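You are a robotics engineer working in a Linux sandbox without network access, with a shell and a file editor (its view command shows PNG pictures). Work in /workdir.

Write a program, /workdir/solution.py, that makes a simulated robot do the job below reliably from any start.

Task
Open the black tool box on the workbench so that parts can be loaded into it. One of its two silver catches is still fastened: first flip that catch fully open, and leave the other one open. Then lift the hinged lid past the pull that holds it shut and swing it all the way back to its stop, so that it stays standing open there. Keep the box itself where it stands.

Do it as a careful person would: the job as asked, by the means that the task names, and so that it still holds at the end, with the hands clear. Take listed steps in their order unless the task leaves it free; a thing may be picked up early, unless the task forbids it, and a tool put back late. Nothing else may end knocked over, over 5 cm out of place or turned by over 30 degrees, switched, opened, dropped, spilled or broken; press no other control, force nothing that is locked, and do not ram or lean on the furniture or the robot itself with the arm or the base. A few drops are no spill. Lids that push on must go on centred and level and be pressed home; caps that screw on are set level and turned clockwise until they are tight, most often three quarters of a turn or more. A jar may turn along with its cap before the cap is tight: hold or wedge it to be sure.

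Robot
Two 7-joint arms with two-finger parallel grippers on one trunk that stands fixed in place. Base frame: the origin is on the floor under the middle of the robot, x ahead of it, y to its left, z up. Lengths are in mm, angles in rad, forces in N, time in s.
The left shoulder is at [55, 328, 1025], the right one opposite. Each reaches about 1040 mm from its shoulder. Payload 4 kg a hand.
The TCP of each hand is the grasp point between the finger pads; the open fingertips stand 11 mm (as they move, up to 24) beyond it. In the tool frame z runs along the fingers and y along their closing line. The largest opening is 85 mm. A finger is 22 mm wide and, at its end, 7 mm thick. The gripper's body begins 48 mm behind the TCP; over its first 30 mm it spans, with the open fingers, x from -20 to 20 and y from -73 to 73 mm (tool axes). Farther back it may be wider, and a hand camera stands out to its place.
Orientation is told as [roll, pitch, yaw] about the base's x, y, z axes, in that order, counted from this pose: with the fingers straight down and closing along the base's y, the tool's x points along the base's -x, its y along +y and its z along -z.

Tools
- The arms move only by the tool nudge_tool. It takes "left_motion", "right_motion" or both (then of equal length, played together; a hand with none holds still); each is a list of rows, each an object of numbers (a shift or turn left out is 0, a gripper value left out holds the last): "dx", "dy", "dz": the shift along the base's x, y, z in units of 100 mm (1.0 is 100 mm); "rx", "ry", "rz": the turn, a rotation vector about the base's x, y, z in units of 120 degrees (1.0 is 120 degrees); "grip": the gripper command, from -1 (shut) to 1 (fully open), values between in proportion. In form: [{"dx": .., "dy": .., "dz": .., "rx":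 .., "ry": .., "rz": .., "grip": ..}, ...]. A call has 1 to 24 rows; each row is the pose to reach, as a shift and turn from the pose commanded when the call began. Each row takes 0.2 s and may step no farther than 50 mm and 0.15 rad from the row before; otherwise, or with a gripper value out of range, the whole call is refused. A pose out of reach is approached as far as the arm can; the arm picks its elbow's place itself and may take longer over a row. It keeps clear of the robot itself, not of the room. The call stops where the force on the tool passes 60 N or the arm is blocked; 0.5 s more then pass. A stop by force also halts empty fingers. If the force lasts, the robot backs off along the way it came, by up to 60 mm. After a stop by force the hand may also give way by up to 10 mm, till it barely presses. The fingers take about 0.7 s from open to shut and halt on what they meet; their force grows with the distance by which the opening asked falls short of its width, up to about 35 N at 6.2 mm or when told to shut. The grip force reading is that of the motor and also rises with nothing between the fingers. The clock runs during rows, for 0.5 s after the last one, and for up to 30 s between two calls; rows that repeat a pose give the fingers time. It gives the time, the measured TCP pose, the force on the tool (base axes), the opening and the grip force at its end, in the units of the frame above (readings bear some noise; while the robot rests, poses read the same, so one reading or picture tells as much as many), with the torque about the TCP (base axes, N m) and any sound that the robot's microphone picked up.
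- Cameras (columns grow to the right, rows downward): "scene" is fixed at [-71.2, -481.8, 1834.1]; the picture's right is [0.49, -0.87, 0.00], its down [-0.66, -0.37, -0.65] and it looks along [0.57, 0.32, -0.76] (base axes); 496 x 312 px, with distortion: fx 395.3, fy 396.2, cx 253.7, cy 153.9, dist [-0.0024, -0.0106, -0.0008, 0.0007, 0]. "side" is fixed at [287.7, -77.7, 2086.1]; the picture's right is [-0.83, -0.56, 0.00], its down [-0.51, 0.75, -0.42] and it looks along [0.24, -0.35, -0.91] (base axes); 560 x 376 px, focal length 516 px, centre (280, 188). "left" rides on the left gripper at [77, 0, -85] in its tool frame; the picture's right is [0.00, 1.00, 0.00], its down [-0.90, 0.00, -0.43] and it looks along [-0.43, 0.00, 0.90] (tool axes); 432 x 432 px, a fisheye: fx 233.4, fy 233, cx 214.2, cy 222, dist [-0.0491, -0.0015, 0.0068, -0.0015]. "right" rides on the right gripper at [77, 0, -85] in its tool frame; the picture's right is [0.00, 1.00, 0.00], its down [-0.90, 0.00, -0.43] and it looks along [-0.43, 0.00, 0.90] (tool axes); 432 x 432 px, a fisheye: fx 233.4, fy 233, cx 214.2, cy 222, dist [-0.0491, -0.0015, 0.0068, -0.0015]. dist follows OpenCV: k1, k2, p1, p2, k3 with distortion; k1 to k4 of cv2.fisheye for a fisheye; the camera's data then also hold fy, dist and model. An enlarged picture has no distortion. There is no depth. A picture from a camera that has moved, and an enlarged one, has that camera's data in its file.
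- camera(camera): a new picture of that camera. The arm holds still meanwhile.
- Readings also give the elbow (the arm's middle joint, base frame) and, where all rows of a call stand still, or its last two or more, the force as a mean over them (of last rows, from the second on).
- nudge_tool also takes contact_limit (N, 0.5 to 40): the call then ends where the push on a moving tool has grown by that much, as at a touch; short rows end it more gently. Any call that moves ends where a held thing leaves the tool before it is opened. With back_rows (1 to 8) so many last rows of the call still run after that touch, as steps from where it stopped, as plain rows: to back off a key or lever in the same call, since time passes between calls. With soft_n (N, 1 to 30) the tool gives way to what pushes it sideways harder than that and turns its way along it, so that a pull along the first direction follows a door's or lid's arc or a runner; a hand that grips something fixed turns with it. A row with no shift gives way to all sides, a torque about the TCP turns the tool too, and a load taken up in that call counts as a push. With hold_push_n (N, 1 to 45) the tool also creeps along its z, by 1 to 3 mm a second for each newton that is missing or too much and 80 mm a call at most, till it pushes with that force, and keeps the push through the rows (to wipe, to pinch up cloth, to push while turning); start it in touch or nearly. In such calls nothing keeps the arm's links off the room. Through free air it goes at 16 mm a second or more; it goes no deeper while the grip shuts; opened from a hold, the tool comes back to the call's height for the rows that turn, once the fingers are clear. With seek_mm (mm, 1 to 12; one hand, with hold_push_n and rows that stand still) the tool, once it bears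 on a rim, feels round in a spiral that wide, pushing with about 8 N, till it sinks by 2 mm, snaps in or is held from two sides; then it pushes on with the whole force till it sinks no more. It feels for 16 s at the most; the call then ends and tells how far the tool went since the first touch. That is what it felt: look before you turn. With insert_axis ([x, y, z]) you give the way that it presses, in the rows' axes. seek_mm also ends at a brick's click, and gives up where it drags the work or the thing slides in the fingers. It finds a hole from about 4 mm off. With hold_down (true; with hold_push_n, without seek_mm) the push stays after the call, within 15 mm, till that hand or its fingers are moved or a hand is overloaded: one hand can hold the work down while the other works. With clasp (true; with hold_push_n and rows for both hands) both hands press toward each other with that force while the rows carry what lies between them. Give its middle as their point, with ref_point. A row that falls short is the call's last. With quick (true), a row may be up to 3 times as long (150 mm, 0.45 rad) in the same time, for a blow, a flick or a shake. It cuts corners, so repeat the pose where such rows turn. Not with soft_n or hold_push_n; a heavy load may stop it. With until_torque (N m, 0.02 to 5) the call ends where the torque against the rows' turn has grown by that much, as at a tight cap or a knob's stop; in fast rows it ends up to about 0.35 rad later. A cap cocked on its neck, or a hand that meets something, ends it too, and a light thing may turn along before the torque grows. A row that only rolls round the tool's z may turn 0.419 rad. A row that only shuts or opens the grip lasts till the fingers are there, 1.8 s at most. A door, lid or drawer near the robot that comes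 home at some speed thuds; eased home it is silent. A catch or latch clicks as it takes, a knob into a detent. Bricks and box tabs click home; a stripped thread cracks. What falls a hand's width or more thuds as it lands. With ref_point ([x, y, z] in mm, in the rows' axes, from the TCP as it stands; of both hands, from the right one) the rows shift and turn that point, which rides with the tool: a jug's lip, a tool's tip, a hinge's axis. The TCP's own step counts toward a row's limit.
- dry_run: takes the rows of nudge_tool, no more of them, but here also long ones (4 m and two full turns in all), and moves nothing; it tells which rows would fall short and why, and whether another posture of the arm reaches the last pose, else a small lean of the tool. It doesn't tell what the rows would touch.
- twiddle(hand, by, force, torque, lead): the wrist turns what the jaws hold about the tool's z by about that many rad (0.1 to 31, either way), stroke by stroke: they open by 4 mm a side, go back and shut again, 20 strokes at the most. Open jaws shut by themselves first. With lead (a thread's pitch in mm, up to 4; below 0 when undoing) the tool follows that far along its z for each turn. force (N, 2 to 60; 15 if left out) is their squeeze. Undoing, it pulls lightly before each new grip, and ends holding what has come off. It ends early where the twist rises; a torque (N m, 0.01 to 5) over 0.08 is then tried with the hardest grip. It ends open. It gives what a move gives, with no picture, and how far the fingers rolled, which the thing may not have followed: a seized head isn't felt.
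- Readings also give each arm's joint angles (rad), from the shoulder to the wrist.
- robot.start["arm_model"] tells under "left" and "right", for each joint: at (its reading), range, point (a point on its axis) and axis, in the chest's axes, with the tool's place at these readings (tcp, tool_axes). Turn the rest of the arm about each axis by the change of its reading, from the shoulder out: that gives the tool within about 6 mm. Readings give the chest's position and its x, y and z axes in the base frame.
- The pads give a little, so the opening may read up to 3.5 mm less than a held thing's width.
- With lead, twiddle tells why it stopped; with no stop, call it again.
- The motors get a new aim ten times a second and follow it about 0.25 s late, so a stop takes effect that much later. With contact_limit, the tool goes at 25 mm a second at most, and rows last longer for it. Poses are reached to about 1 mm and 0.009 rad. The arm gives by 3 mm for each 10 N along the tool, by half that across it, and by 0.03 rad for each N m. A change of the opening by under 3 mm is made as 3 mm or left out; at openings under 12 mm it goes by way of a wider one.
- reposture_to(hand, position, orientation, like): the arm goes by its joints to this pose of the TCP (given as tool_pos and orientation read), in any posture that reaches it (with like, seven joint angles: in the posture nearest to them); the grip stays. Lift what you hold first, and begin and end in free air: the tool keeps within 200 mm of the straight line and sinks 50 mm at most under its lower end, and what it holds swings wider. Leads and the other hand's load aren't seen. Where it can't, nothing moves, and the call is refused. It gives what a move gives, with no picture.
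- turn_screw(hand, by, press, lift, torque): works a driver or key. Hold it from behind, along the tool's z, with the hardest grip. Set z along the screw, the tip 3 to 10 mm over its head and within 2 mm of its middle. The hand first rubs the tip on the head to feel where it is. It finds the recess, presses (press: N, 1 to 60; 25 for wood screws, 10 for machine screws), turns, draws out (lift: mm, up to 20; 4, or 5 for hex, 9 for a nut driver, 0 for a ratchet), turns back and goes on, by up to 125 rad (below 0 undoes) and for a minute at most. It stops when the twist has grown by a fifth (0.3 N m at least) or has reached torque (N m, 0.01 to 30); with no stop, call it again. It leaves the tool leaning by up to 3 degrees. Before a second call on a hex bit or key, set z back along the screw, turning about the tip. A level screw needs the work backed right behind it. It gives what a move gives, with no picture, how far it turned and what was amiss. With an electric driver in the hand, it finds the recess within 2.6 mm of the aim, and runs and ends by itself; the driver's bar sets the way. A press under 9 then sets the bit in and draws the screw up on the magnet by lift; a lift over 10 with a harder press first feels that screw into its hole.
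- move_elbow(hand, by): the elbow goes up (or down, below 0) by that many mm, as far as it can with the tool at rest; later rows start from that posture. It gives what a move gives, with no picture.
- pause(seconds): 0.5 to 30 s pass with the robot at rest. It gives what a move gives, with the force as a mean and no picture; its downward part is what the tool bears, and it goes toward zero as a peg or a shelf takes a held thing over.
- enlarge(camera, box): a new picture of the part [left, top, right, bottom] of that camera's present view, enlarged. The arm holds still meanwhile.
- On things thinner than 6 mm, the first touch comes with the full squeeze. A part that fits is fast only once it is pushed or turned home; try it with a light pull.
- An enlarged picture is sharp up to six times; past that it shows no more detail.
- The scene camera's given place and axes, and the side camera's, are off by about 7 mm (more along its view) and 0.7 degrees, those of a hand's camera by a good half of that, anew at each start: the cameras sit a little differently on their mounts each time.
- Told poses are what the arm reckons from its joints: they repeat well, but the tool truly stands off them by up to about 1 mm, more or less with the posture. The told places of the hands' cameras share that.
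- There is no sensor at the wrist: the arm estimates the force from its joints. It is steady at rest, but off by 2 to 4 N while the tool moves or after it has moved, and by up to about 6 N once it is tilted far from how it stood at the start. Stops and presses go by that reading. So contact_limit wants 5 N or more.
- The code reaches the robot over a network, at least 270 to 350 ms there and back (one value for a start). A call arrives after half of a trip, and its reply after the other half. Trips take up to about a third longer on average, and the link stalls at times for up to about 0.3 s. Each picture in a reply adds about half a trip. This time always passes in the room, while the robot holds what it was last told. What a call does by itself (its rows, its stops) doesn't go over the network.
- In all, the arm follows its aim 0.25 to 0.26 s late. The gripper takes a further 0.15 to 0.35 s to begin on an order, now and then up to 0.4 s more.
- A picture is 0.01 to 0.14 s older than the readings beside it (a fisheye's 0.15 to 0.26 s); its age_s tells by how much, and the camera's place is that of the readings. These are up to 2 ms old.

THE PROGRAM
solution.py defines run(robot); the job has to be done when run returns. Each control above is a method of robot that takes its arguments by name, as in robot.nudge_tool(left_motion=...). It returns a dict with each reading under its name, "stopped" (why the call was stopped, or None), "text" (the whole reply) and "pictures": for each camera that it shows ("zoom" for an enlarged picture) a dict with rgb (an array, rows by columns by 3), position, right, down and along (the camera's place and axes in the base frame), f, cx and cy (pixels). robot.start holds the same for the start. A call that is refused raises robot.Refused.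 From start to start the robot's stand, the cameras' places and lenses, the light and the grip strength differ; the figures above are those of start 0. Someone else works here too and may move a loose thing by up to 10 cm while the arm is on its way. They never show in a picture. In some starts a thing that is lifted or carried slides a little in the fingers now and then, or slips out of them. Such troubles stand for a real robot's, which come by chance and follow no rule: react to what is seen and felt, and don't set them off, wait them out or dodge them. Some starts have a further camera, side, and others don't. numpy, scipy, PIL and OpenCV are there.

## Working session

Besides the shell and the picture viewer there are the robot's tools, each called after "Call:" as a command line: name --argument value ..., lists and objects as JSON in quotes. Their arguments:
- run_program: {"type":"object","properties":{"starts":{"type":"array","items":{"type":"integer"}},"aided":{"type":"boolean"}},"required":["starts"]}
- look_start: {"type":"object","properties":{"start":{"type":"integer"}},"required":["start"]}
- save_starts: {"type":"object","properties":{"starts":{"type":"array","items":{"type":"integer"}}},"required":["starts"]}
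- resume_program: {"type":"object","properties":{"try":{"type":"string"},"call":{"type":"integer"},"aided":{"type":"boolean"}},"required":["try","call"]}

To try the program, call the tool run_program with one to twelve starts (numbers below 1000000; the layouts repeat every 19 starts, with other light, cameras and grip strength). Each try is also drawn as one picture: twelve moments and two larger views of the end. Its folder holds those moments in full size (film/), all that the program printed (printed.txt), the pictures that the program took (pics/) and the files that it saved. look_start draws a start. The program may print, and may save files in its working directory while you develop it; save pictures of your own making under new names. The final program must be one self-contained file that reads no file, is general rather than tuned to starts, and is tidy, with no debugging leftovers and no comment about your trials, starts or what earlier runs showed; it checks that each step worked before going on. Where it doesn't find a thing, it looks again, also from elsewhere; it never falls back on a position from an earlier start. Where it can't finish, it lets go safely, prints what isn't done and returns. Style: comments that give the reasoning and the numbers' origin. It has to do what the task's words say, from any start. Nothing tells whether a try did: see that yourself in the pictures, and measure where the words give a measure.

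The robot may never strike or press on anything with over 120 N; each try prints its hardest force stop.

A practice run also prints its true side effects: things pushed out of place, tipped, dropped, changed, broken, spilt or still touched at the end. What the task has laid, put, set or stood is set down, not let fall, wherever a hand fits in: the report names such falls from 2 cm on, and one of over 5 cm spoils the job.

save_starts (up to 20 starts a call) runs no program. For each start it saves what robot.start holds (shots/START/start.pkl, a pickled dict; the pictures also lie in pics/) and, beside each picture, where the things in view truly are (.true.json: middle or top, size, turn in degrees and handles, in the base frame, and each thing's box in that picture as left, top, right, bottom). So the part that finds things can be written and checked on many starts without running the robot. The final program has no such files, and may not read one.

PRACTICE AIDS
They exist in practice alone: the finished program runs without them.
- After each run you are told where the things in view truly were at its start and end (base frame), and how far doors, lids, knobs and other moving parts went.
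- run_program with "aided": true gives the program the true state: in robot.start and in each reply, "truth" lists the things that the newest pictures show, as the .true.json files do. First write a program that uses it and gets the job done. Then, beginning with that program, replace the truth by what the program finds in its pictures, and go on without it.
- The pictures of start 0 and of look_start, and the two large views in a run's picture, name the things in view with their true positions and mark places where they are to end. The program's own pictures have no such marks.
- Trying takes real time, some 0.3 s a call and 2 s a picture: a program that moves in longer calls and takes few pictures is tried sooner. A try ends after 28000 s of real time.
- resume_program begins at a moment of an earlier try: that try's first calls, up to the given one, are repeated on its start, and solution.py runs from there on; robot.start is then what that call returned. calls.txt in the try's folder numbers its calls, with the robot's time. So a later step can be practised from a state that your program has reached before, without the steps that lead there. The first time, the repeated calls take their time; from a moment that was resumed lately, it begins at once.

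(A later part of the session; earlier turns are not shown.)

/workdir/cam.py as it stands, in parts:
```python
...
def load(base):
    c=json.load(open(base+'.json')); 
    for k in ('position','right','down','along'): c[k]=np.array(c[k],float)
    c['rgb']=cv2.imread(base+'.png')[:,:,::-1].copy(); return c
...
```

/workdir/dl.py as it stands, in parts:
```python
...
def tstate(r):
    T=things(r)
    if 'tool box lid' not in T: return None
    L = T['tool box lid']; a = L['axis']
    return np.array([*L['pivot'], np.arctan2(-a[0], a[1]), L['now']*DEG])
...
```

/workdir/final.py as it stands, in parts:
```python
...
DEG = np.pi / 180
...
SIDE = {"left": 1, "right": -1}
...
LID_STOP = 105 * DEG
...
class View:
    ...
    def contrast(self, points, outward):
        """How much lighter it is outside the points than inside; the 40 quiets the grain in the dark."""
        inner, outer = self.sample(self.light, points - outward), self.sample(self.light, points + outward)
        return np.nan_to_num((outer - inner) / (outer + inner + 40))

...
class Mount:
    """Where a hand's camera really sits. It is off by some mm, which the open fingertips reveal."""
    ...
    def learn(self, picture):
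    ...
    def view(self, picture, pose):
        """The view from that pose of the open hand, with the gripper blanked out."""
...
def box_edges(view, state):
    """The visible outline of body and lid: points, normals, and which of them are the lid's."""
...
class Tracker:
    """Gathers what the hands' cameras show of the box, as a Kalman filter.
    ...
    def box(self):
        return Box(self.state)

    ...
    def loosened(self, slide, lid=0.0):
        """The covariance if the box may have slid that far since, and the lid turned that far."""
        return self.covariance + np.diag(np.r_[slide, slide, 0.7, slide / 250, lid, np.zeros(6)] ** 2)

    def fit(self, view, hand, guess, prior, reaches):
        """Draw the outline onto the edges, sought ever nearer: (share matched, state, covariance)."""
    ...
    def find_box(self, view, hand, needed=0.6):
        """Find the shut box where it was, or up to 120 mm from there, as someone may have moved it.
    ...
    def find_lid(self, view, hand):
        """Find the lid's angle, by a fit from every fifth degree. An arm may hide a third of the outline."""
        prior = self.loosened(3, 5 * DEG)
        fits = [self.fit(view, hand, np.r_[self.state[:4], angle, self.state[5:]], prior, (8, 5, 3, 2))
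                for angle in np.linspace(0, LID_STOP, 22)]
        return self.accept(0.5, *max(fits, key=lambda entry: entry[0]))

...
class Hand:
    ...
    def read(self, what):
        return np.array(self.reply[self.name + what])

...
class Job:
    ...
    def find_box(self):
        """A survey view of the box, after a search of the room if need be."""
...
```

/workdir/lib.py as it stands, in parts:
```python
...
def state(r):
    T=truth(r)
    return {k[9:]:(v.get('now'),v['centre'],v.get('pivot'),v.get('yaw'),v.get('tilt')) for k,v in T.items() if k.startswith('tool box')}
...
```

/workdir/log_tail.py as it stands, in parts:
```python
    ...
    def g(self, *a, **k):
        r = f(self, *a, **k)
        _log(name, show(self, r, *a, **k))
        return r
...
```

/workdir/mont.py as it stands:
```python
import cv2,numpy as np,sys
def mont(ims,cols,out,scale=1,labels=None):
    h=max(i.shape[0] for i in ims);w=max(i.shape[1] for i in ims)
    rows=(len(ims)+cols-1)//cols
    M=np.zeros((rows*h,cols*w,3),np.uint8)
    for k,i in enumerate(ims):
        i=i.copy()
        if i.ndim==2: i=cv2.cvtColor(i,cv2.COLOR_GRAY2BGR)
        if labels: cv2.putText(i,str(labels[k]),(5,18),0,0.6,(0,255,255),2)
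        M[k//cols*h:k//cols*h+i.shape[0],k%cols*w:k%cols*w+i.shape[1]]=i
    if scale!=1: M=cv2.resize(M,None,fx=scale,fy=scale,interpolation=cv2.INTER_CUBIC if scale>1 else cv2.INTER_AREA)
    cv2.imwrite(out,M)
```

```bash
cd /workdir && for s in 0 6; do grep -v TRUTH runs/019_start$s/log.txt | cut -c1-150; done; python3 clr.py runs/019_start0 runs/019_start6
```

```text
move left True [ 373.3  335.7 1250.4] off [-0.6  0.2  0.4] F [ 1.5 -0.5  0. ] None []
move right True [ 277.7 -366.6 1250.4] off [ 0.  -0.1  0. ] F [-0.3  0.2  0. ] None []
search_room 2 0.24 [ 707. -458.  940.   -0.]
begin right SurveyMoves True cost 0.8 n=58
accept find_box True 0.93 [ 707.3 -461.1  929.4] yaw 0.1 lid -0.0
catch_angle 1 87
catch_angle -1 0
begin right CatchMoves True cost 3.7 n=42
move right True [ 453.4 -573.6 1184.5] off [-0.3 -0.1 -0.2] F [ 0.5  0.1 -1. ] None []
accept find_box True 0.86 [ 706.6 -460.6  927.9] yaw 0.3 lid 0.0
move right True [ 467.7 -573.9 1103.8] off [ 0.3  0.1 -0.7] F [ 0.4  0.2 -0.7] None []
accept find_box True 0.95 [ 706.8 -459.6  927.8] yaw 0.3 lid -0.0
move right True [ 480.1 -572.2 1035.3] off [ 0.4  0.7 -0.2] F [ 1.7 -1.   0.6] None []
accept find_box True 0.88 [ 704.9 -459.4  928.5] yaw 0.2 lid 0.0
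move right True [ 477.7 -572.4 1036.8] off [ 0.1 -0.2  0.7] F [ 2.3 -1.1 -0.2] None []
grip right 60.0 -> 60.4 t=45.7
move right True [ 484.9 -572.   996.5] off [ 0.3  0.1 -0.2] F [ 0.5 -1.2 -1. ] None []
grip right 0 -> 39.9 t=50.2
move right True [ 395.9 -572.4  912.4] off [0.2 0.  1. ] F [0.2 1.1 1.5] None []
grip right 0 -> 39.9 t=60.9
grip right 66.0 -> 66.3 t=63.1
move right True [ 378.3 -572.6  975.2] off [-0.6 -0.1  0.3] F [ 1.1 -0.8 -1.4] None []
grip right 85.0 -> 85.1 t=67.5
move right True [ 451.3 -572.8 1184.3] off [-0.3 -0.5  0.5] F [-0.4 -1.  -1.2] None []
begin right SurveyMoves True cost 1.0 n=58
accept find_box True 0.89 [ 705.3 -459.3  928.3] yaw 0.2 lid 0.0
catch_angle 1 90
catch_angle -1 90
begin right LidMoves True cost 2.8 n=30
begin left LipMoves True cost 3.0 n=61
accept find_box True 0.83 [ 705.  -460.8  928.3] yaw 0.1 lid 0.0
move left True [ 330.1 -351.9 1107.4] off [-0.8  0.4  0.4] F [-3.5 -3.5  1.3] None []
accept find_box True 0.87 [ 705.  -459.6  928.7] yaw -0.2 lid 0.0
move left True [ 387.7 -384.2 1024.4] off [ 0.1  0.4 -0.3] F [-4.1 -3.1  1.8] None []
accept find_box True 0.89 [ 705.7 -460.   928. ] yaw -0.1 lid -0.0
move left True [ 440.7 -417.9  932.4] off [ 0.4  0.1 -0.5] F [-3.4 -1.9  0.7] None []
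accept find_box False 0.53 [ 705.6 -460.2  927.6] yaw -0.2 lid -0.0
move left True [ 440.2 -418.   932.7] off [-0.1 -0.  -0.2] F [-3.4 -2.   0.6] None []
grip left 0 -> 0.0 t=116.1
move left True [ 468.2 -435.6  921.3] off [-0.2 -0.1 -0.2] F [-3.4 -2.4  1.3] None []
move left True [ 473.4 -435.4  973.5] off [-0.3  0.1  0.5] F [-5.8 -2.1 -2.1] None []
accept find_lid True 0.83 [ 704.4 -460.9  928.2] yaw -0.2 lid 12.5
move right True [ 464.3 -547.7 1017.5] off [ 0.1  0.1 -0.6] F [ 0.8 -4.   0. ] None []
move right True [ 523.9 -517.8  996.5] off [0.  0.7 0.1] F [-0.9 -3.6 -0.4] None []
move right True [ 529.4 -518.5 1029.4] off [-0.1 -0.   0.1] F [ 0.  -1.3 -3. ] None []
move left True [ 432.  -411.1  974.7] off [-0.3 -0.1  0.3] F [-4.1 -3.   1.7] None []
move left True [ 331.1 -220.1 1106.6] off [-0.2  0.5 -0.3] F [-3.  -2.6 -0.2] None []
grip left 85.0 -> 85.1 t=140.1
accept find_lid True 0.72 [ 705.9 -459.   928.4] yaw -0.2 lid 12.0
move right True [ 650.6 -516.7 1157.2] off [ 0.3  0.3 -0.2] F [-0.2 -1.4 -2.9] None []
move right True [ 640.  -521.7 1136. ] off [-0.1  0.3 -0.2] F [ 0.7 -1.4 -0.2] None []
accept find_lid True 0.83 [ 706.1 -460.2  927.5] yaw 0.0 lid 69.0
move right True [ 591.8 -541.9 1110.4] off [ 0.1 -0.2  0.5] F [ 2.4 -4.8 -2.1] None []
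move right True [ 627.  -524.3 1119.2] off [ 0.3  0.5 -0.1] F [ 0.9 -3.4 -2.2] None []
grip right 20 -> 19.5 t=161.3
grip right 0 -> 4.0 t=163.5
move right True [ 751.6 -524.6 1130.7] off [0.5 0.1 0.5] F [ 1.9 -2.2  2.2] None []
grip right 40 -> 39.9 t=171.3
move right True [ 665.7 -567.1 1161.3] off [-0.3 -0.1  0.1] F [ 1.6 -3.1 -1.1] None []
grip right 85.0 -> 85.1 t=176.0
move right True [ 474.9 -664.9 1236.4] off [-0.6 -0.5 -0.1] F [ 1.7 -1.8 -1.8] None []
accept find_lid True 0.92 [ 706.5 -460.2  926.9] yaw -0.1 lid 105.2
move left True [ 373.8  335.1 1249.9] off [-0.4  0.2 -0.1] F [ 1.3 -0.5 -2.4] None []
move right True [ 309.8 -339.1 1250.6] off [0. 0. 0.] F [-0.1 -1.   0.2] None []
search_room 2 0.26 [ 695. -450.  940.   -0.]
begin right SurveyMoves True cost 0.8 n=57
accept find_box True 0.94 [ 707.9 -457.6  931.3] yaw 0.3 lid 0.0
catch_angle 1 90
catch_angle -1 0
begin right CatchMoves True cost 4.0 n=42
move right True [ 454.6 -570.6 1186.6] off [-0.2  0.3 -0. ] F [-1. -1.  0.] None []
accept find_box True 0.87 [ 707.3 -458.3  929.8] yaw 0.5 lid 0.0
move right True [ 468.2 -571.7 1105.4] off [-0.2  0.5 -1. ] F [-0.6 -1.8  0.7] None []
accept find_box True 0.85 [ 707.  -458.4  929.4] yaw 0.4 lid -0.0
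move right True [ 479.7 -572.1 1036.6] off [-0.5  0.1 -0.4] F [-0.6 -1.3 -0.3] None []
accept find_box True 0.88 [ 705.3 -458.4  930. ] yaw 0.3 lid 0.0
move right True [ 477.8 -571.8 1036.8] off [-0.4 -0.3 -0.9] F [ 0.6 -0.7  0. ] None []
grip right 60.0 -> 60.1 t=41.6
move right True [ 485.2 -570.9  997.9] off [ 0.   0.6 -0.4] F [-0.3 -0.1  0.7] None []
grip right 0 -> 40.2 t=46.3
move right True [ 396.6 -572.1  913.3] off [ 0.3 -0.1  0.4] F [-0.6 -1.6  1.9] None []
grip right 0 -> 40.2 t=56.8
grip right 66.0 -> 66.3 t=58.6
move right True [ 379.  -572.4  976.6] off [-0.5 -0.3  0.1] F [-1.9 -1.7 -1.1] None []
grip right 85.0 -> 85.0 t=62.6
move right True [ 451.8 -571.8 1185.6] off [-0.4 -0.1  0.2] F [-0.1 -1.2  0.1] None []
begin right SurveyMoves True cost 1.0 n=58
accept find_box True 0.89 [ 706.5 -459.1  930.9] yaw 0.2 lid 0.0
catch_angle 1 90
catch_angle -1 87
begin right LidMoves True cost 2.8 n=30
begin left LipMoves True cost 2.4 n=61
accept find_box True 0.81 [ 706.1 -463.3  929.6] yaw -0.2 lid 0.0
move left True [ 332.6 -352.6 1108.6] off [0.1 0.5 0.2] F [-0.9 -1.2 -0.6] None []
accept find_box True 0.88 [ 705.9 -462.2  929.5] yaw -0.4 lid 0.0
move left True [ 389.3 -386.4 1025.3] off [ 0.6 -0.2 -0.3] F [ 0.2 -1.1 -0.1] None []
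accept find_box True 0.85 [ 705.5 -462.1  928.8] yaw -0.3 lid -0.0
move left True [ 440.3 -419.6  933.2] off [ 0.  -0.4 -0.5] F [-0.4  0.5  0.7] None []
accept find_box False 0.47 [ 705.4 -461.9  928.3] yaw -0.3 lid -0.0
move left True [ 440.  -419.6  933.4] off [-0.3 -0.4 -0.3] F [-0.3  0.5  0.7] None []
grip left 0 -> 0.0 t=111.5
move left True [ 468.8 -436.6  922.2] off [ 0.5  0.2 -0.2] F [ 0.1 -0.2 -3.6] None []
move left True [ 473.7 -436.7  973.5] off [ 0.1  0.1 -0.3] F [-2.  -1.8 -6.7] None []
accept find_lid True 0.85 [ 705.8 -463.2  929.3] yaw -0.0 lid 12.7
move right True [ 466.2 -550.5 1019.4] off [0.3 0.4 0.3] F [-2.5 -2.1 -1.4] None []
move right True [ 525.9 -521.2  997.3] off [ 0.4  0.2 -0.1] F [-2.8 -2.2 -1.4] None []
move right True [ 531.5 -521.6 1030.2] off [ 0.4 -0.2 -0.2] F [-4.2 -1.8 -3.5] None []
move left True [ 433.4 -413.8  976.2] off [-0.2  0.4  0.7] F [ 0.6 -0.9 -3.6] None []
move left True [ 332.3 -223.8 1108.2] off [0.3 0.3 0.2] F [ 0.2 -1.2 -0.8] None []
grip left 85.0 -> 85.0 t=134.7
accept find_lid True 0.70 [ 705.7 -462.   929.3] yaw -0.3 lid 18.3
move right True [ 650.5 -519.8 1158.4] off [0.4 0.1 0. ] F [-3.4 -1.  -2.3] None []
move right True [ 640.1 -524.7 1137.2] off [0.3 0.2 0.1] F [-3.2 -2.6 -1.1] None []
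accept find_lid True 0.81 [ 706.1 -463.   929.1] yaw -0.2 lid 68.7
move right True [ 589.9 -543.6 1111.2] off [-0.5  0.4  0.3] F [-3.8 -2.8 -1.2] None []
move right True [ 625.7 -527.2 1120.7] off [0.3 0.  0.2] F [-3.4 -4.1 -0.7] None []
grip right 20 -> 20.3 t=155.2
grip right 0 -> 3.9 t=157.3
move right True [ 752.1 -527.1 1132.1] off [1.2 0.6 0.3] F [ 0.2 -0.6  1.2] None []
grip right 40 -> 40.2 t=164.9
move right True [ 665.1 -570.2 1163.2] off [-0.5 -0.6  0.4] F [-1.9 -1.2 -1.5] None []
grip right 85.0 -> 85.0 t=169.2
move right True [ 474.5 -666.4 1238.1] off [-0.3 -0.2 -0.1] F [-2.7 -2.1 -1.4] None []
accept find_lid True 0.89 [ 706.5 -462.9  928.8] yaw -0.4 lid 104.7
runs/019_start0 lamp [ -80. -882.]
right 36.3 41.4 lamp axis 395 at [ 118. -540. 1385.] drill 465
right 41.4 43.8 lamp axis 395 at [ 118. -540. 1385.] drill 465
right 43.8 45.7 lamp axis 395 at [ 116. -538. 1386.] drill 465
right 45.7 48.1 lamp axis 392 at [ 128. -549. 1378.] drill 465
right 48.1 50.2 lamp axis 392 at [ 128. -549. 1378.] drill 465
right 50.2 59.4 lamp axis 314 at [ -24. -573. 1358.] drill 463
right 59.4 60.9 lamp axis 315 at [ -43. -569. 1355.] drill 463
right 60.9 63.1 lamp axis 316 at [ -41. -568. 1357.] drill 463
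right 63.1 65.4 lamp axis 316 at [ -42. -568. 1357.] drill 461
right 65.4 67.5 lamp axis 342 at [ -24. -545. 1313.] drill 461
right 67.5 70.3 lamp axis 334 at [ -12. -555. 1351.] drill 461
right 74.6 82.7 lamp axis 255 at [ 118. -721. 1277.] drill 463
right 82.7 126.3 lamp axis 255 at [ 118. -721. 1277.] drill 464
right 126.3 130.0 lamp axis 336 at [ 142. -630. 1225.] drill 464
right 130.0 132.8 lamp axis 350 at [ 103. -584. 1358.] drill 465
right 132.8 150.5 lamp axis 370 at [  99. -558. 1376.] drill 465
right 152.5 156.3 lamp axis 256 at [  85. -686. 1248.] drill 464
right 156.3 158.8 lamp axis 256 at [  85. -686. 1248.] drill 464
right 158.8 161.3 lamp axis 280 at [ 116. -682. 1248.] drill 465
right 161.3 163.5 lamp axis 279 at [ 115. -682. 1248.] drill 465
right 163.5 169.2 lamp axis 279 at [ 115. -682. 1248.] drill 465
right 173.6 176.0 lamp axis 400 at [ 148. -553. 1370.] drill 465
right 176.0 178.4 lamp axis 296 at [ 167. -719. 1354.] drill 464
runs/019_start6 lamp [ -80. -882.]
right 3.6 18.2 lamp axis 367 at [ -56. -516. 1384.] drill 405
right 41.6 44.0 lamp axis 394 at [ 127. -547. 1379.] drill 465
right 44.0 46.3 lamp axis 394 at [ 127. -547. 1379.] drill 465
right 46.3 55.4 lamp axis 317 at [ -21. -570. 1361.] drill 463
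right 55.4 56.8 lamp axis 318 at [ -40. -566. 1358.] drill 463
right 56.8 58.6 lamp axis 319 at [ -39. -566. 1359.] drill 463
right 58.6 60.8 lamp axis 319 at [ -39. -566. 1359.] drill 461
right 60.8 62.6 lamp axis 345 at [ -21. -542. 1316.] drill 461
right 62.6 65.2 lamp axis 338 at [  -9. -551. 1354.] drill 461
right 69.4 77.4 lamp axis 254 at [ 118. -722. 1277.] drill 463
right 77.4 121.3 lamp axis 254 at [ 118. -722. 1277.] drill 463
right 121.3 124.9 lamp axis 335 at [ 144. -632. 1226.] drill 464
right 124.9 127.7 lamp axis 351 at [ 105. -584. 1357.] drill 465
right 127.7 145.0 lamp axis 371 at [ 101. -559. 1376.] drill 465
right 146.8 150.4 lamp axis 255 at [  84. -687. 1246.] drill 464
right 150.4 152.8 lamp axis 255 at [  84. -687. 1246.] drill 464
right 152.8 155.2 lamp axis 279 at [ 115. -683. 1247.] drill 465
right 155.2 157.3 lamp axis 279 at [ 115. -683. 1247.] drill 465
right 157.3 163.1 lamp axis 279 at [ 115. -683. 1247.] drill 465
right 169.2 171.8 lamp axis 295 at [ 167. -721. 1355.] drill 464
```

View /workdir/runs/019_start0/film.png

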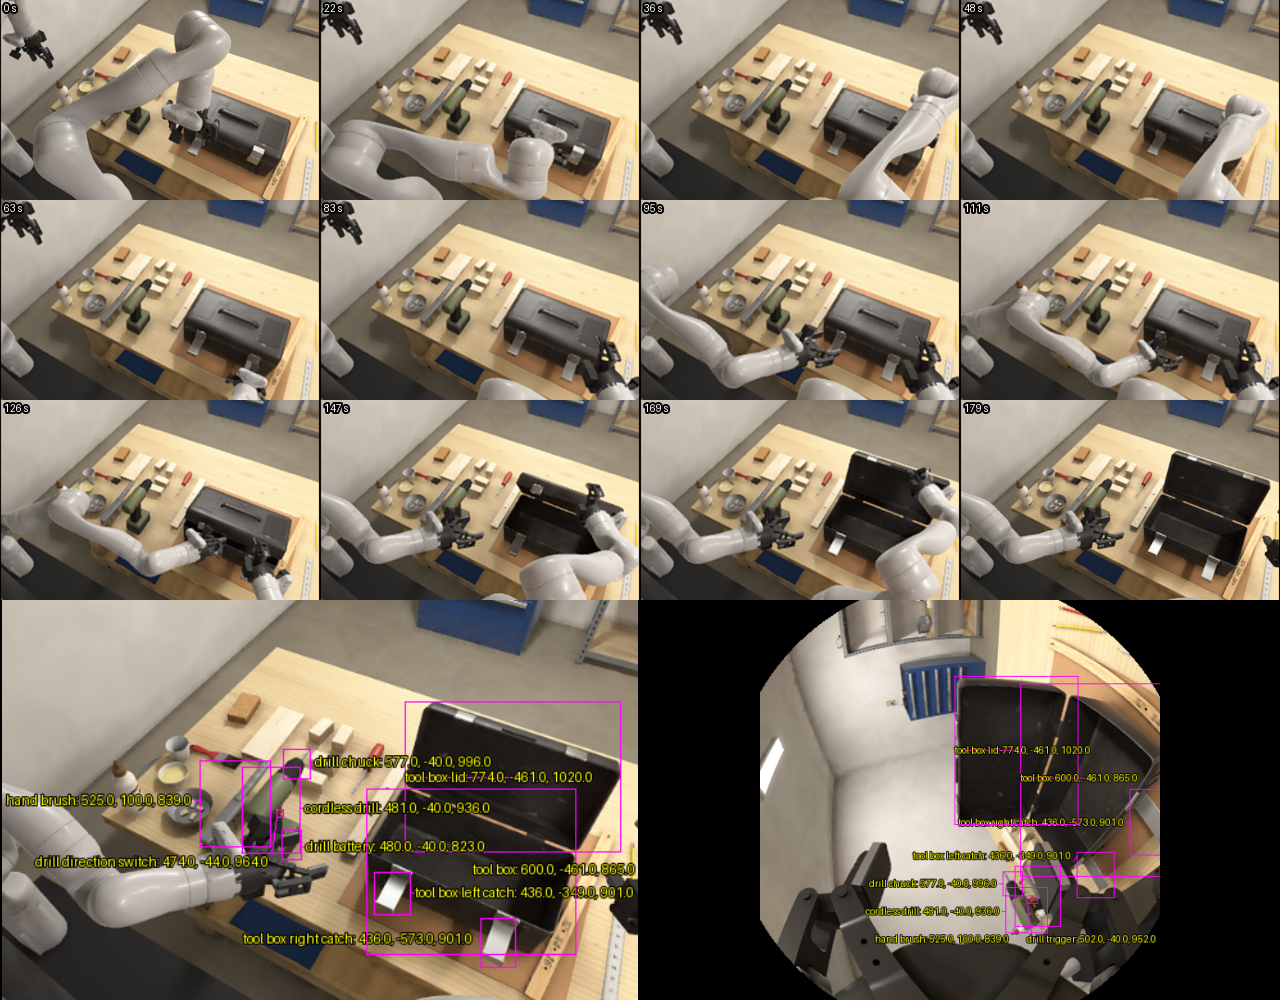

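```bash
cd /workdir && grep -n -B4 "find_lid" runs/019_start0/log.txt | grep -E "TRUTH|find_lid" | cut -c1-150; ls runs/019_start0/pics | tr '\n' ' '; cat dl.py; python3 f15.py runs/009_start3 runs/009_start4 runs/009_start5 runs/009_start6 2>&1 | cut -c1-170
```

```text
66-move       TRUTH {'C': (90.0, [488.0, -572.0, 900.0]), 'L': (-0.0, [705.0, -460.0, 928.0])}
68-move       TRUTH {'C': (90.0, [488.0, -572.0, 900.0]), 'L': (12.6, [705.0, -460.0, 928.0])}
69:accept find_lid True 0.83 [ 704.4 -460.9  928.2] yaw -0.2 lid 12.5
79-move       TRUTH {'C': (90.0, [489.0, -573.0, 900.0]), 'L': (17.8, [706.0, -461.0, 928.0])}
81-grip       TRUTH {'C': (90.0, [489.0, -573.0, 900.0]), 'L': (17.8, [706.0, -461.0, 928.0])}
82:accept find_lid True 0.72 [ 705.9 -459.   928.4] yaw -0.2 lid 12.0
84-move       TRUTH {'C': (90.0, [489.0, -573.0, 900.0]), 'L': (68.6, [706.0, -461.0, 928.0])}
86-move       TRUTH {'C': (90.0, [489.0, -573.0, 900.0]), 'L': (68.6, [706.0, -461.0, 928.0])}
87:accept find_lid True 0.83 [ 706.1 -460.2  927.5] yaw 0.0 lid 69.0
103-grip       TRUTH {'C': (90.0, [489.0, -573.0, 900.0]), 'L': (105.0, [706.0, -461.0, 928.0])}
105-move       TRUTH {'C': (90.0, [489.0, -573.0, 900.0]), 'L': (105.0, [706.0, -461.0, 928.0])}
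106:accept find_lid True 0.92 [ 706.5 -460.2  926.9] yaw -0.1 lid 105.2
000_left.json 000_left.png 000_right.json 000_right.png 000_scene.json 000_scene.png 000_side.json 000_side.png 003_scene.json 003_scene.png 004_side.json 004_side.png 007_right.json 007_right.png 011_right.json 011_right.png 014_right.json 014_right.png 017_right.json 017_right.png 034_right.json 034_right.png 039_right.json 039_right.png 041_left.json 041_left.png 044_left.json 044_left.png 047_left.json 047_left.png 053_right.json 053_right.png 062_left.json 062_left.png 067_left.json 067_left.png 080_left.json 080_left.png import pickle,glob
np.set_printoptions(precision=2,suppress=True,linewidth=200)
from mont import mont
def things(r):
    t = r['truth']
    if isinstance(t, dict): t = t.get('things', t)
    return {x['name']: x for x in t}
def tstate(r):
    T=things(r)
    if 'tool box lid' not in T: return None
    L = T['tool box lid']; a = L['axis']
    return np.array([*L['pivot'], np.arctan2(-a[0], a[1]), L['now']*DEG])
def implied(pic):
    A=np.column_stack([pic[k] for k in ('right','down','along')]); R=Rotation.from_matrix(A@CAMERA_AXES.T).as_matrix()
    return np.array(pic['position'])-R@CAMERA_PLACE,R
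def loadrun(path,skip=('ajar',)):
    D=pickle.load(open(path+'/dump.pkl','rb')); out=[]
    for h in SIDE:
        M=Mount(); M.learn(D[0]['reply']['pictures'][h])
        ds=[d for d in D if d['cam']==h and not (d['tag'] in skip and h==[e['cam'] for e in D if e['tag']=='lip_mid'][0])]
        for d in ds[:4]: M.learn(d['reply']['pictures'][h])
        for d in ds:
            pic=d['reply']['pictures'][h]; v=View(pic); M.place(v,implied(pic))
            out.append(dict(view=v,tag=d['tag'],hand=h,truth=tstate(d['reply']),run=path,pic=pic,pose=d.get('pose'),mount=M.error.copy(),T=things(d['reply'])))
    return out
def draw(v,pts,good=None,S=2):
    im=cv2.resize(np.clip(v.rgb,0,255).astype(np.uint8)[:,:,::-1],None,fx=S,fy=S,interpolation=cv2.INTER_CUBIC); im=(255*(im/255.)**.7).astype(np.uint8)
    uv=(v.project(pts)[0]+.5)*S-.5
    for k,p in enumerate(uv): cv2.circle(im,(int(p[0]*16),int(p[1]*16)),20,(0,255,0) if good is None or good[k] else (0,0,255),-1,cv2.LINE_AA,4)
    return im
3 lid_far   -0.0 |   0.5 0.80/0.40 old   0.5 |   0.6 0.82/0.72 old   0.6 |   0.3 0.78/0.35 old   0.3 |   0.7 0.82/0.74 old   0.7 0.4s
3 ajar      12.0 |  12.0 0.84/0.72 old  12.0 |  12.0 0.82/0.70 old  12.0 |  12.1 0.83/0.72 old  12.1 |  12.1 0.83/0.66 old  12.1 0.5s
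3 taken     17.9 |  18.6 0.68/0.64 old  18.6 |  19.2 0.64/0.63 old  19.2 |  18.5 0.66/0.62 old  18.5 |  19.2 0.60/0.55 old  19.2 0.5s
3 balance   68.2 |  68.4 0.79/0.68 old  68.4 |  68.7 0.77/0.63 old  68.7 |  68.2 0.79/0.72 old  68.2 |  69.0 0.73/0.59 old  69.0 0.5s
3 end      105.0 | 105.6 0.86/0.79 old 105.6 | 106.3 0.88/0.79 old 106.3 | 105.3 0.86/0.77 old 105.3 | 106.5 0.87/0.80 old 106.5 0.5s
4 lid_far   -0.0 |   2.7 0.86/0.44 old   2.7 |   7.9 0.83/0.81 old   7.9 |   0.7 0.83/0.44 old   0.7 |   6.6 0.85/0.77 old   6.6 0.5s
4 ajar      12.2 |  10.1 0.85/0.83 old  10.1 |  10.6 0.86/0.81 old  10.6 |  13.5 0.84/0.74 old  13.5 |  22.7 0.83/0.82 old  22.7 0.5s
4 taken     18.0 |  18.0 0.73/0.67 old  18.0 |  17.8 0.71/0.68 old  17.8 |  17.9 0.73/0.66 old  17.9 |  17.9 0.73/0.56 old  17.9 0.5s
4 balance   68.3 |  68.0 0.80/0.75 old  68.0 |  68.0 0.81/0.76 old  68.0 |  68.1 0.80/0.76 old  68.1 |  68.0 0.81/0.73 old  68.0 0.5s
4 end      105.0 | 105.6 0.83/0.77 old 105.6 | 106.0 0.84/0.77 old 106.0 | 105.4 0.84/0.76 old 105.4 | 106.5 0.85/0.74 old 106.5 0.4s
5 lid_far   -0.0 |   2.1 0.88/0.49 old   2.1 |   1.0 0.85/0.84 old   1.0 |   1.6 0.87/0.48 old   1.6 |   7.6 0.86/0.82 old   7.6 0.4s
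5 ajar      12.2 |  13.2 0.85/0.83 old  13.2 |   9.7 0.87/0.86 old   9.7 |  11.3 0.84/0.83 old  11.3 |  18.4 0.86/0.47 old  18.4 0.4s
5 taken     17.8 |  17.7 0.72/0.72 old  17.7 |  17.8 0.71/0.69 old  17.8 |  17.8 0.70/0.62 old  17.8 |  18.0 0.71/0.60 old  18.0 0.4s
5 balance   68.4 |  68.0 0.82/0.78 old  68.0 |  68.0 0.83/0.76 old  68.0 |  68.1 0.81/0.75 old  68.1 |  67.9 0.82/0.73 old  67.9 0.5s
5 end      105.0 | 105.1 0.87/0.78 old 105.1 | 106.1 0.88/0.78 old 106.1 | 105.6 0.86/0.77 old 105.6 | 106.4 0.86/0.76 old 106.4 0.5s
6 lid_far   -0.0 |   0.4 0.82/0.38 old   0.4 |   0.5 0.83/0.41 old   0.5 |   0.3 0.82/0.36 old   0.3 |   0.6 0.83/0.68 old   0.6 0.5s
6 ajar      12.5 |  12.9 0.82/0.70 old  12.9 |  12.8 0.82/0.73 old  12.8 |  12.9 0.81/0.73 old  12.9 |  13.0 0.83/0.67 old  13.0 0.5s
6 taken     17.7 |  20.9 0.69/0.62 old  20.9 |  19.5 0.68/0.61 old  19.5 |  18.4 0.70/0.63 old  18.4 |  19.2 0.65/0.58 old  19.2 0.5s
6 balance   67.8 |  68.8 0.82/0.71 old  68.8 |  68.5 0.80/0.73 old  68.5 |  68.4 0.82/0.71 old  68.4 |  68.6 0.80/0.73 old  68.6 0.5s
6 end      105.0 | 104.9 0.88/0.77 old 104.9 | 104.5 0.86/0.78 old 104.5 | 104.7 0.86/0.77 old 104.7 | 105.5 0.87/0.79 old 105.5 0.5s
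```

```bash
cd /workdir && cat > f16.py <<'EOF'
exec(open('final.py').read()+open('dl.py').read())
import sys,copy,time
class H:
    def __init__(s,n): s.side=SIDE[n]; s.mount=Mount()
    def pose(s): return s.p
for path in sys.argv[1:]:
    D=pickle.load(open(path+'/dump.pkl','rb')); st=D[0]['reply']; hands={n:H(n) for n in SIDE}
    for n in SIDE: hands[n].mount.learn(st['pictures'][n])
    T=Tracker(tstate(st)[:4]); lifter=[e['cam'] for e in D if e['tag']=='lip_mid'][0]
    for d in D:
        if d['cam'] not in SIDE: continue
        h=hands[d['cam']]; h.p=d['pose']; tag=d['tag']
        isbox=tag in('survey','catch_far','catch_mid','catch_near','lid_far','lip_far','lip_mid')
        islid=(tag in('lid_far','ajar') and d['cam']!=lifter) or (tag in('taken','balance','end','lip_far') and d['cam']==lifter)
        if not (isbox or islid): continue
        v=h.mount.view(d['reply']['pictures'][d['cam']],h.p); t=tstate(d['reply'])
        if isbox: T.find_box(v,h)
        if islid:
            prior=T.loosened(3,5*DEG)
            fits=[T.fit(v,h,np.r_[T.state[:4],a,T.state[5:]],prior,(8,5,3,2)) for a in np.linspace(0,LID_STOP,22)]
            fits.sort(key=lambda f:-f[0]); o=[]; 
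            for f in fits:
                if all(abs(f[1][4]-g[1][4])>1.5*DEG for g in o): o.append(f)
            print(f"{path[-1]} {tag:8s} {t[4]/DEG:5.1f} :",' '.join(f"{f[1][4]/DEG:5.1f}({f[0]:.2f})" for f in o[:7]),flush=True)
            if not isbox: T.find_lid(v,h)
EOF
python3 f16.py runs/009_start[3-8]
```

```text
3 lid_far   -0.0 :   0.5(0.80)   4.5(0.75)   2.9(0.74)  18.2(0.40)  21.8(0.39)  31.6(0.36)  54.7(0.29)
3 lip_far   -0.0 :   0.7(0.87)  38.2(0.34)  21.5(0.30)  31.7(0.29)  57.2(0.28)  23.3(0.26)  42.0(0.23)
3 ajar      12.0 :  12.0(0.84)  17.6(0.72)   9.0(0.70)  47.3(0.35)  35.8(0.33)  41.8(0.33)  54.3(0.33)
3 taken     17.9 :  18.6(0.68)  12.1(0.62)  26.2(0.61)  24.2(0.59)  10.5(0.55)  38.1(0.43)  35.8(0.39)
3 balance   68.2 :  68.9(0.79)  59.2(0.67)  52.9(0.63)  92.7(0.61)  85.3(0.60)  98.4(0.59) 105.1(0.58)
3 end      105.0 : 105.4(0.87)  95.1(0.78)  88.7(0.76)  82.8(0.72)  77.6(0.71)  75.6(0.69)  63.0(0.47)
4 lid_far   -0.0 :   2.7(0.86)   0.2(0.83)  20.0(0.44)  30.0(0.43)  24.9(0.42)  39.3(0.38)  59.4(0.37)
4 lip_far   -0.0 :   0.1(0.92)  56.2(0.36)  71.4(0.34)  34.1(0.31)  88.1(0.29)  99.7(0.29)  86.5(0.29)
4 ajar      12.2 :  10.1(0.85)  12.0(0.83)  15.8(0.83)  20.2(0.79)  59.0(0.40)  39.3(0.37)  37.0(0.36)
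4 taken     18.0 :  23.5(0.70)  17.8(0.70)  14.4(0.65)  71.2(0.52)  81.7(0.51)   8.6(0.51)  88.8(0.51)
4 balance   68.3 :  68.7(0.81)  52.8(0.75)  62.0(0.72)  84.7(0.68)  75.5(0.67)  88.8(0.67)  95.4(0.67)
4 end      105.0 : 104.7(0.85)  88.4(0.78)  94.5(0.76)  77.7(0.73)  68.3(0.63)  59.2(0.58)  54.1(0.55)
5 lid_far   -0.0 :   2.1(0.88)   0.5(0.87)  30.4(0.49)  19.8(0.48)  24.7(0.47)  40.1(0.43)  60.9(0.39)
5 lip_far   -0.0 :   0.2(0.90)  56.4(0.32)  71.6(0.30)  85.4(0.27)  34.2(0.26)  99.6(0.26)  47.5(0.25)
5 ajar      12.2 :  13.2(0.85)  10.8(0.84)   8.2(0.83)  29.5(0.43)  39.4(0.38)  59.2(0.37)  74.5(0.36)
5 taken     17.8 :  18.0(0.72)  23.8(0.69)  13.6(0.57)  26.9(0.56)  88.1(0.51) 109.6(0.51)  85.9(0.50)
5 balance   68.4 :  68.6(0.82)  53.0(0.77)  62.0(0.71) 102.0(0.68)  83.0(0.68) 108.8(0.68)  94.5(0.67)
5 end      105.0 : 105.2(0.87)  87.6(0.78)  93.9(0.77)  79.6(0.76)  76.6(0.75)  66.1(0.60)  58.0(0.57)
6 lid_far   -0.0 :   0.4(0.82)   2.5(0.75)  17.5(0.38)  22.1(0.38)  31.3(0.34)  54.5(0.30)  47.5(0.30)
6 lip_far   -0.0 :   0.9(0.89)   2.5(0.85)  36.5(0.31)  21.2(0.25)  54.8(0.24)  66.2(0.24)  90.4(0.24)
6 ajar      12.5 :  12.9(0.82)  17.5(0.71)  19.6(0.68)  54.1(0.34)  47.2(0.34)  64.9(0.33)  41.7(0.32)
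6 taken     17.7 :  20.6(0.69)  18.5(0.69)  11.8(0.63)  26.5(0.59)  10.1(0.57)  36.4(0.51)  55.0(0.37)
6 balance   67.8 :  68.5(0.81) 114.3(0.71)  53.3(0.65)  85.1(0.63)  95.5(0.62)  90.2(0.62)  58.2(0.61)
6 end      105.0 : 104.4(0.85)  85.8(0.78)  94.0(0.76)  83.7(0.75)  75.0(0.73)  76.7(0.71)  72.3(0.71)
7 lid_far   -0.0 :   2.2(0.86)  29.9(0.49)  19.8(0.48)  24.9(0.47)  59.6(0.43)  38.8(0.43)  36.4(0.40)
7 lip_far   -0.0 :   0.5(0.90)  56.8(0.33)  72.2(0.30)  41.2(0.29)  34.8(0.28)  75.8(0.28)  84.0(0.27)
7 ajar      12.5 :  15.2(0.87)   9.7(0.86)  13.5(0.86)  11.4(0.86)  20.4(0.81)  59.5(0.37)  38.7(0.36)
7 taken     17.8 :  17.8(0.79)  23.7(0.69)  13.2(0.59)  27.0(0.54) 112.1(0.53)  86.1(0.52)  71.8(0.50)
7 balance   68.2 :  68.9(0.82)  74.6(0.73)  53.1(0.71)  84.5(0.71) 107.4(0.71)  62.2(0.70) 101.9(0.68)
7 end      105.0 : 105.0(0.86)  94.2(0.79)  87.9(0.79)  78.3(0.75)  76.8(0.74)  70.7(0.65)  57.8(0.51)
8 lid_far   -0.0 :   2.3(0.86)   0.6(0.84)  29.9(0.48)  25.1(0.46)  19.8(0.46)  38.0(0.45)  58.2(0.43)
8 lip_far   -0.0 :   0.3(0.93)  56.4(0.36)  71.3(0.34) 111.1(0.32)  72.9(0.31)  34.0(0.30)  50.0(0.30)
8 ajar      12.4 :   8.5(0.87)  13.1(0.86)  10.9(0.86)  29.3(0.49)  37.8(0.37)  57.3(0.34)  76.8(0.33)
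8 taken     17.6 :  17.8(0.72)  23.4(0.72)  14.0(0.60)  25.3(0.58) 111.2(0.47)  83.3(0.45)  36.8(0.45)
8 balance   68.6 :  68.4(0.82)  52.7(0.75)  79.6(0.66)  84.2(0.66)  88.9(0.65)  99.0(0.63)  93.7(0.63)
8 end      105.0 : 104.7(0.86)  88.9(0.81)  94.5(0.80)  78.6(0.77)  76.1(0.73)  72.4(0.67)  58.1(0.58)
```

```bash
cd /workdir && python3 - <<'EOF'
from PIL import Image
import numpy as np
ims=[Image.open(f'runs/019_start0/pics/{n}.png') for n in ('053_right','062_left','067_left')]
a=np.hstack([np.array(i) for i in ims]); a=(255*(a/255.)**.7).astype(np.uint8)
Image.fromarray(a).resize((1728,576),Image.LANCZOS).save('/tmp/m.png')
EOF
```

```text
(no output)
```

View /tmp/m.png

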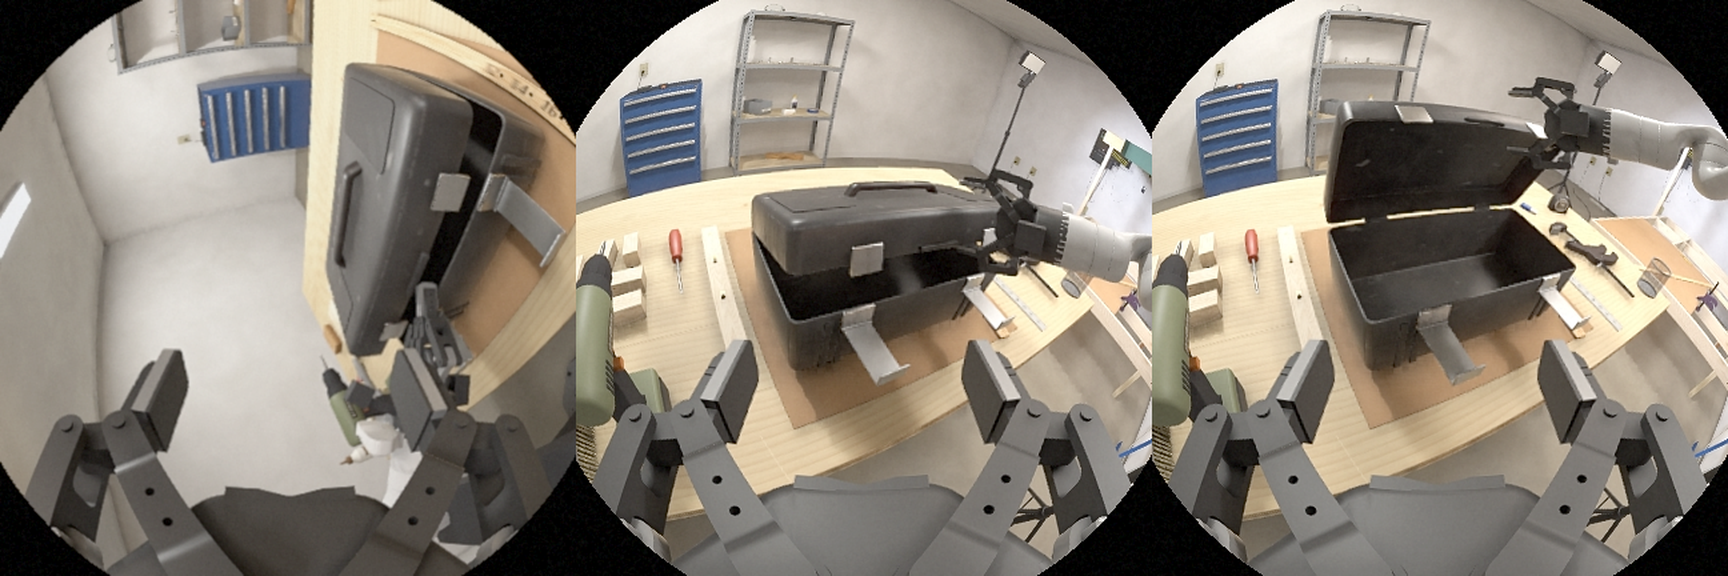

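```bash
cd /workdir && cat > f17.py <<'EOF'
exec(open('final.py').read()+open('dl.py').read())
import sys,copy,time
class H:
    def __init__(s,n): s.side=SIDE[n]; s.mount=Mount()
    def pose(s): return s.p
def ranked(T,v,h,w=5):
    prior=T.loosened(3,5*DEG); fits=[]
    for a in np.linspace(0,LID_STOP,22):
        f=T.fit(v,h,np.r_[T.state[:4],a,T.state[5:]],prior,(8,5,3,2))
        p,n,_=box_edges(v,f[1]); m=v.contrast(p[None],w*n).sum()/max(len(p),T.ENOUGH) if len(p) else 0
        fits.append((m*f[0],f[1][4]/DEG,m,f[0]))
    fits.sort(key=lambda f:-f[0]); o=[]
    for f in fits:
        if all(abs(f[1]-g[1])>3 for g in o): o.append(f)
    return o
for path in sys.argv[1:]:
    D=pickle.load(open(path+'/dump.pkl','rb')); st=D[0]['reply']; hands={n:H(n) for n in SIDE}
    for n in SIDE: hands[n].mount.learn(st['pictures'][n])
    T=Tracker(tstate(st)[:4]); lifter=[e['cam'] for e in D if e['tag']=='lip_mid'][0]
    for d in D:
        if d['cam'] not in SIDE: continue
        h=hands[d['cam']]; h.p=d['pose']; tag=d['tag']
        isbox=tag in('survey','catch_far','catch_mid','catch_near','lid_far','lip_far','lip_mid')
        islid=(tag in('lid_far','ajar') and d['cam']!=lifter) or (tag in('taken','balance','end') and d['cam']==lifter)
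        if not (isbox or islid): continue
        v=h.mount.view(d['reply']['pictures'][d['cam']],h.p); t=tstate(d['reply'])
        if isbox: T.find_box(v,h)
        if islid:
            o=ranked(T,v,h,4)
            s=f"{path[-1]} {tag:8s} {t[4]/DEG:5.1f} : "+' '.join(f"{f[1]:5.1f}({f[2]:.2f},{f[3]:.2f})" for f in o[:3])+' | shifted'
            for du,dv in ((-5,0),(5,2),(-10,-3),(10,0)):
                X=copy.deepcopy(T); X.state[:3]+=X.box.axes@[du,dv,0]; s+=f' {ranked(X,v,h,4)[0][1]:5.1f}'
            print(s,flush=True)
EOF
python3 f17.py runs/009_start[3-8]
```

```text
3 lid_far   -0.0 :   0.5(0.26,0.80)   4.5(0.22,0.75)  18.2(0.08,0.40) | shifted   0.6   0.3   0.7   0.1
3 ajar      12.0 :  12.0(0.26,0.84)   9.0(0.24,0.70)  17.6(0.22,0.72) | shifted  12.0  12.1  12.1  11.9
3 taken     17.9 :  12.6(0.23,0.64)  18.6(0.21,0.68)  26.0(0.16,0.61) | shifted  11.8  18.5  19.2  17.5
3 balance   68.2 :  68.4(0.26,0.79)  52.9(0.24,0.66)  59.5(0.23,0.68) | shifted  68.6  68.4  69.0  68.4
3 end      105.0 : 105.7(0.35,0.86)  99.4(0.31,0.79)  96.1(0.31,0.77) | shifted 106.3 105.4 106.5 105.1
4 lid_far   -0.0 :   2.7(0.28,0.86)  30.0(0.12,0.43)  20.0(0.11,0.44) | shifted   2.8   0.7   6.6  -3.0
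4 ajar      12.2 :  10.1(0.29,0.85)  13.2(0.29,0.83)  20.2(0.28,0.79) | shifted  12.0  13.5  19.1   9.8
4 taken     18.0 :  18.0(0.33,0.73)  14.4(0.32,0.63)  23.6(0.27,0.67) | shifted  17.8  17.9  17.9  17.8
4 balance   68.3 :  68.4(0.35,0.80)  52.4(0.33,0.75)  75.7(0.33,0.67) | shifted  68.3  68.4  68.4  68.1
4 end      105.0 : 105.6(0.42,0.83)  95.8(0.38,0.75)  81.6(0.35,0.77) | shifted 106.0 105.4 106.5 104.7
5 lid_far   -0.0 :   2.1(0.25,0.88)  30.4(0.13,0.49)  19.8(0.12,0.48) | shifted   1.0   1.6   7.6  -2.0
5 ajar      12.2 :  13.2(0.25,0.85)   8.2(0.25,0.83)  29.5(0.14,0.43) | shifted   9.7  11.3  14.9   9.0
5 taken     17.8 :  17.7(0.32,0.72)  23.6(0.26,0.72)  12.7(0.28,0.56) | shifted  17.8  17.8  18.0  16.6
5 balance   68.4 :  68.0(0.34,0.82)  52.4(0.32,0.78)  80.8(0.30,0.68) | shifted  68.0  68.1  67.9  67.8
5 end      105.0 : 105.1(0.41,0.87)  95.4(0.37,0.78)  86.7(0.34,0.77) | shifted 106.1 105.6 106.4 105.2
6 lid_far   -0.0 :   0.4(0.24,0.82)  17.5(0.08,0.38)  22.1(0.08,0.38) | shifted   0.5   0.3   0.6   0.2
6 ajar      12.5 :  12.9(0.24,0.82)  17.5(0.20,0.71)  54.1(0.06,0.34) | shifted  12.8  12.9  13.0  13.0
6 taken     17.7 :  19.0(0.21,0.68)  11.8(0.23,0.62)  26.5(0.17,0.58) | shifted  19.5  18.4  19.2  18.4
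6 balance   67.8 :  68.8(0.27,0.82) 114.4(0.26,0.71)  52.6(0.24,0.64) | shifted  68.6  68.7  68.6  68.6
6 end      105.0 : 104.9(0.36,0.88)  94.3(0.32,0.77)  86.8(0.30,0.77) | shifted 105.0 104.7 105.5 104.6
7 lid_far   -0.0 :   0.9(0.29,0.85)  29.9(0.13,0.49)  19.8(0.13,0.48) | shifted   2.1   0.3   6.6  -2.7
7 ajar      12.5 :   9.7(0.28,0.86)  15.2(0.28,0.87)  20.4(0.28,0.81) | shifted  10.1  13.0  18.8  12.0
7 taken     17.8 :  17.8(0.30,0.78)  12.7(0.28,0.57)  23.6(0.24,0.65) | shifted  17.7  17.7  17.6  17.2
7 balance   68.2 :  68.5(0.32,0.82)  52.5(0.29,0.77)  74.2(0.29,0.71) | shifted  68.6  68.3  68.4  68.0
7 end      105.0 : 105.9(0.38,0.87)  96.3(0.34,0.79)  87.1(0.32,0.76) | shifted 106.3 105.7 107.2 105.8
8 lid_far   -0.0 :   1.2(0.26,0.86)  29.9(0.13,0.48)  25.1(0.13,0.46) | shifted   1.0   0.6   6.5  -2.0
8 ajar      12.4 :   8.5(0.26,0.87)  11.9(0.26,0.86)  29.3(0.15,0.49) | shifted   8.9  10.7  12.5   9.4
8 taken     17.6 :  17.6(0.31,0.71)  23.5(0.25,0.70)  12.5(0.27,0.58) | shifted  18.0  17.8  18.1  17.4
8 balance   68.6 :  68.7(0.35,0.80)  52.8(0.31,0.75)  80.3(0.31,0.65) | shifted  68.5  68.6  68.6  68.6
8 end      105.0 : 104.7(0.41,0.86)  95.0(0.37,0.79)  87.9(0.35,0.81) | shifted 105.3 104.8 105.7 104.5
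```

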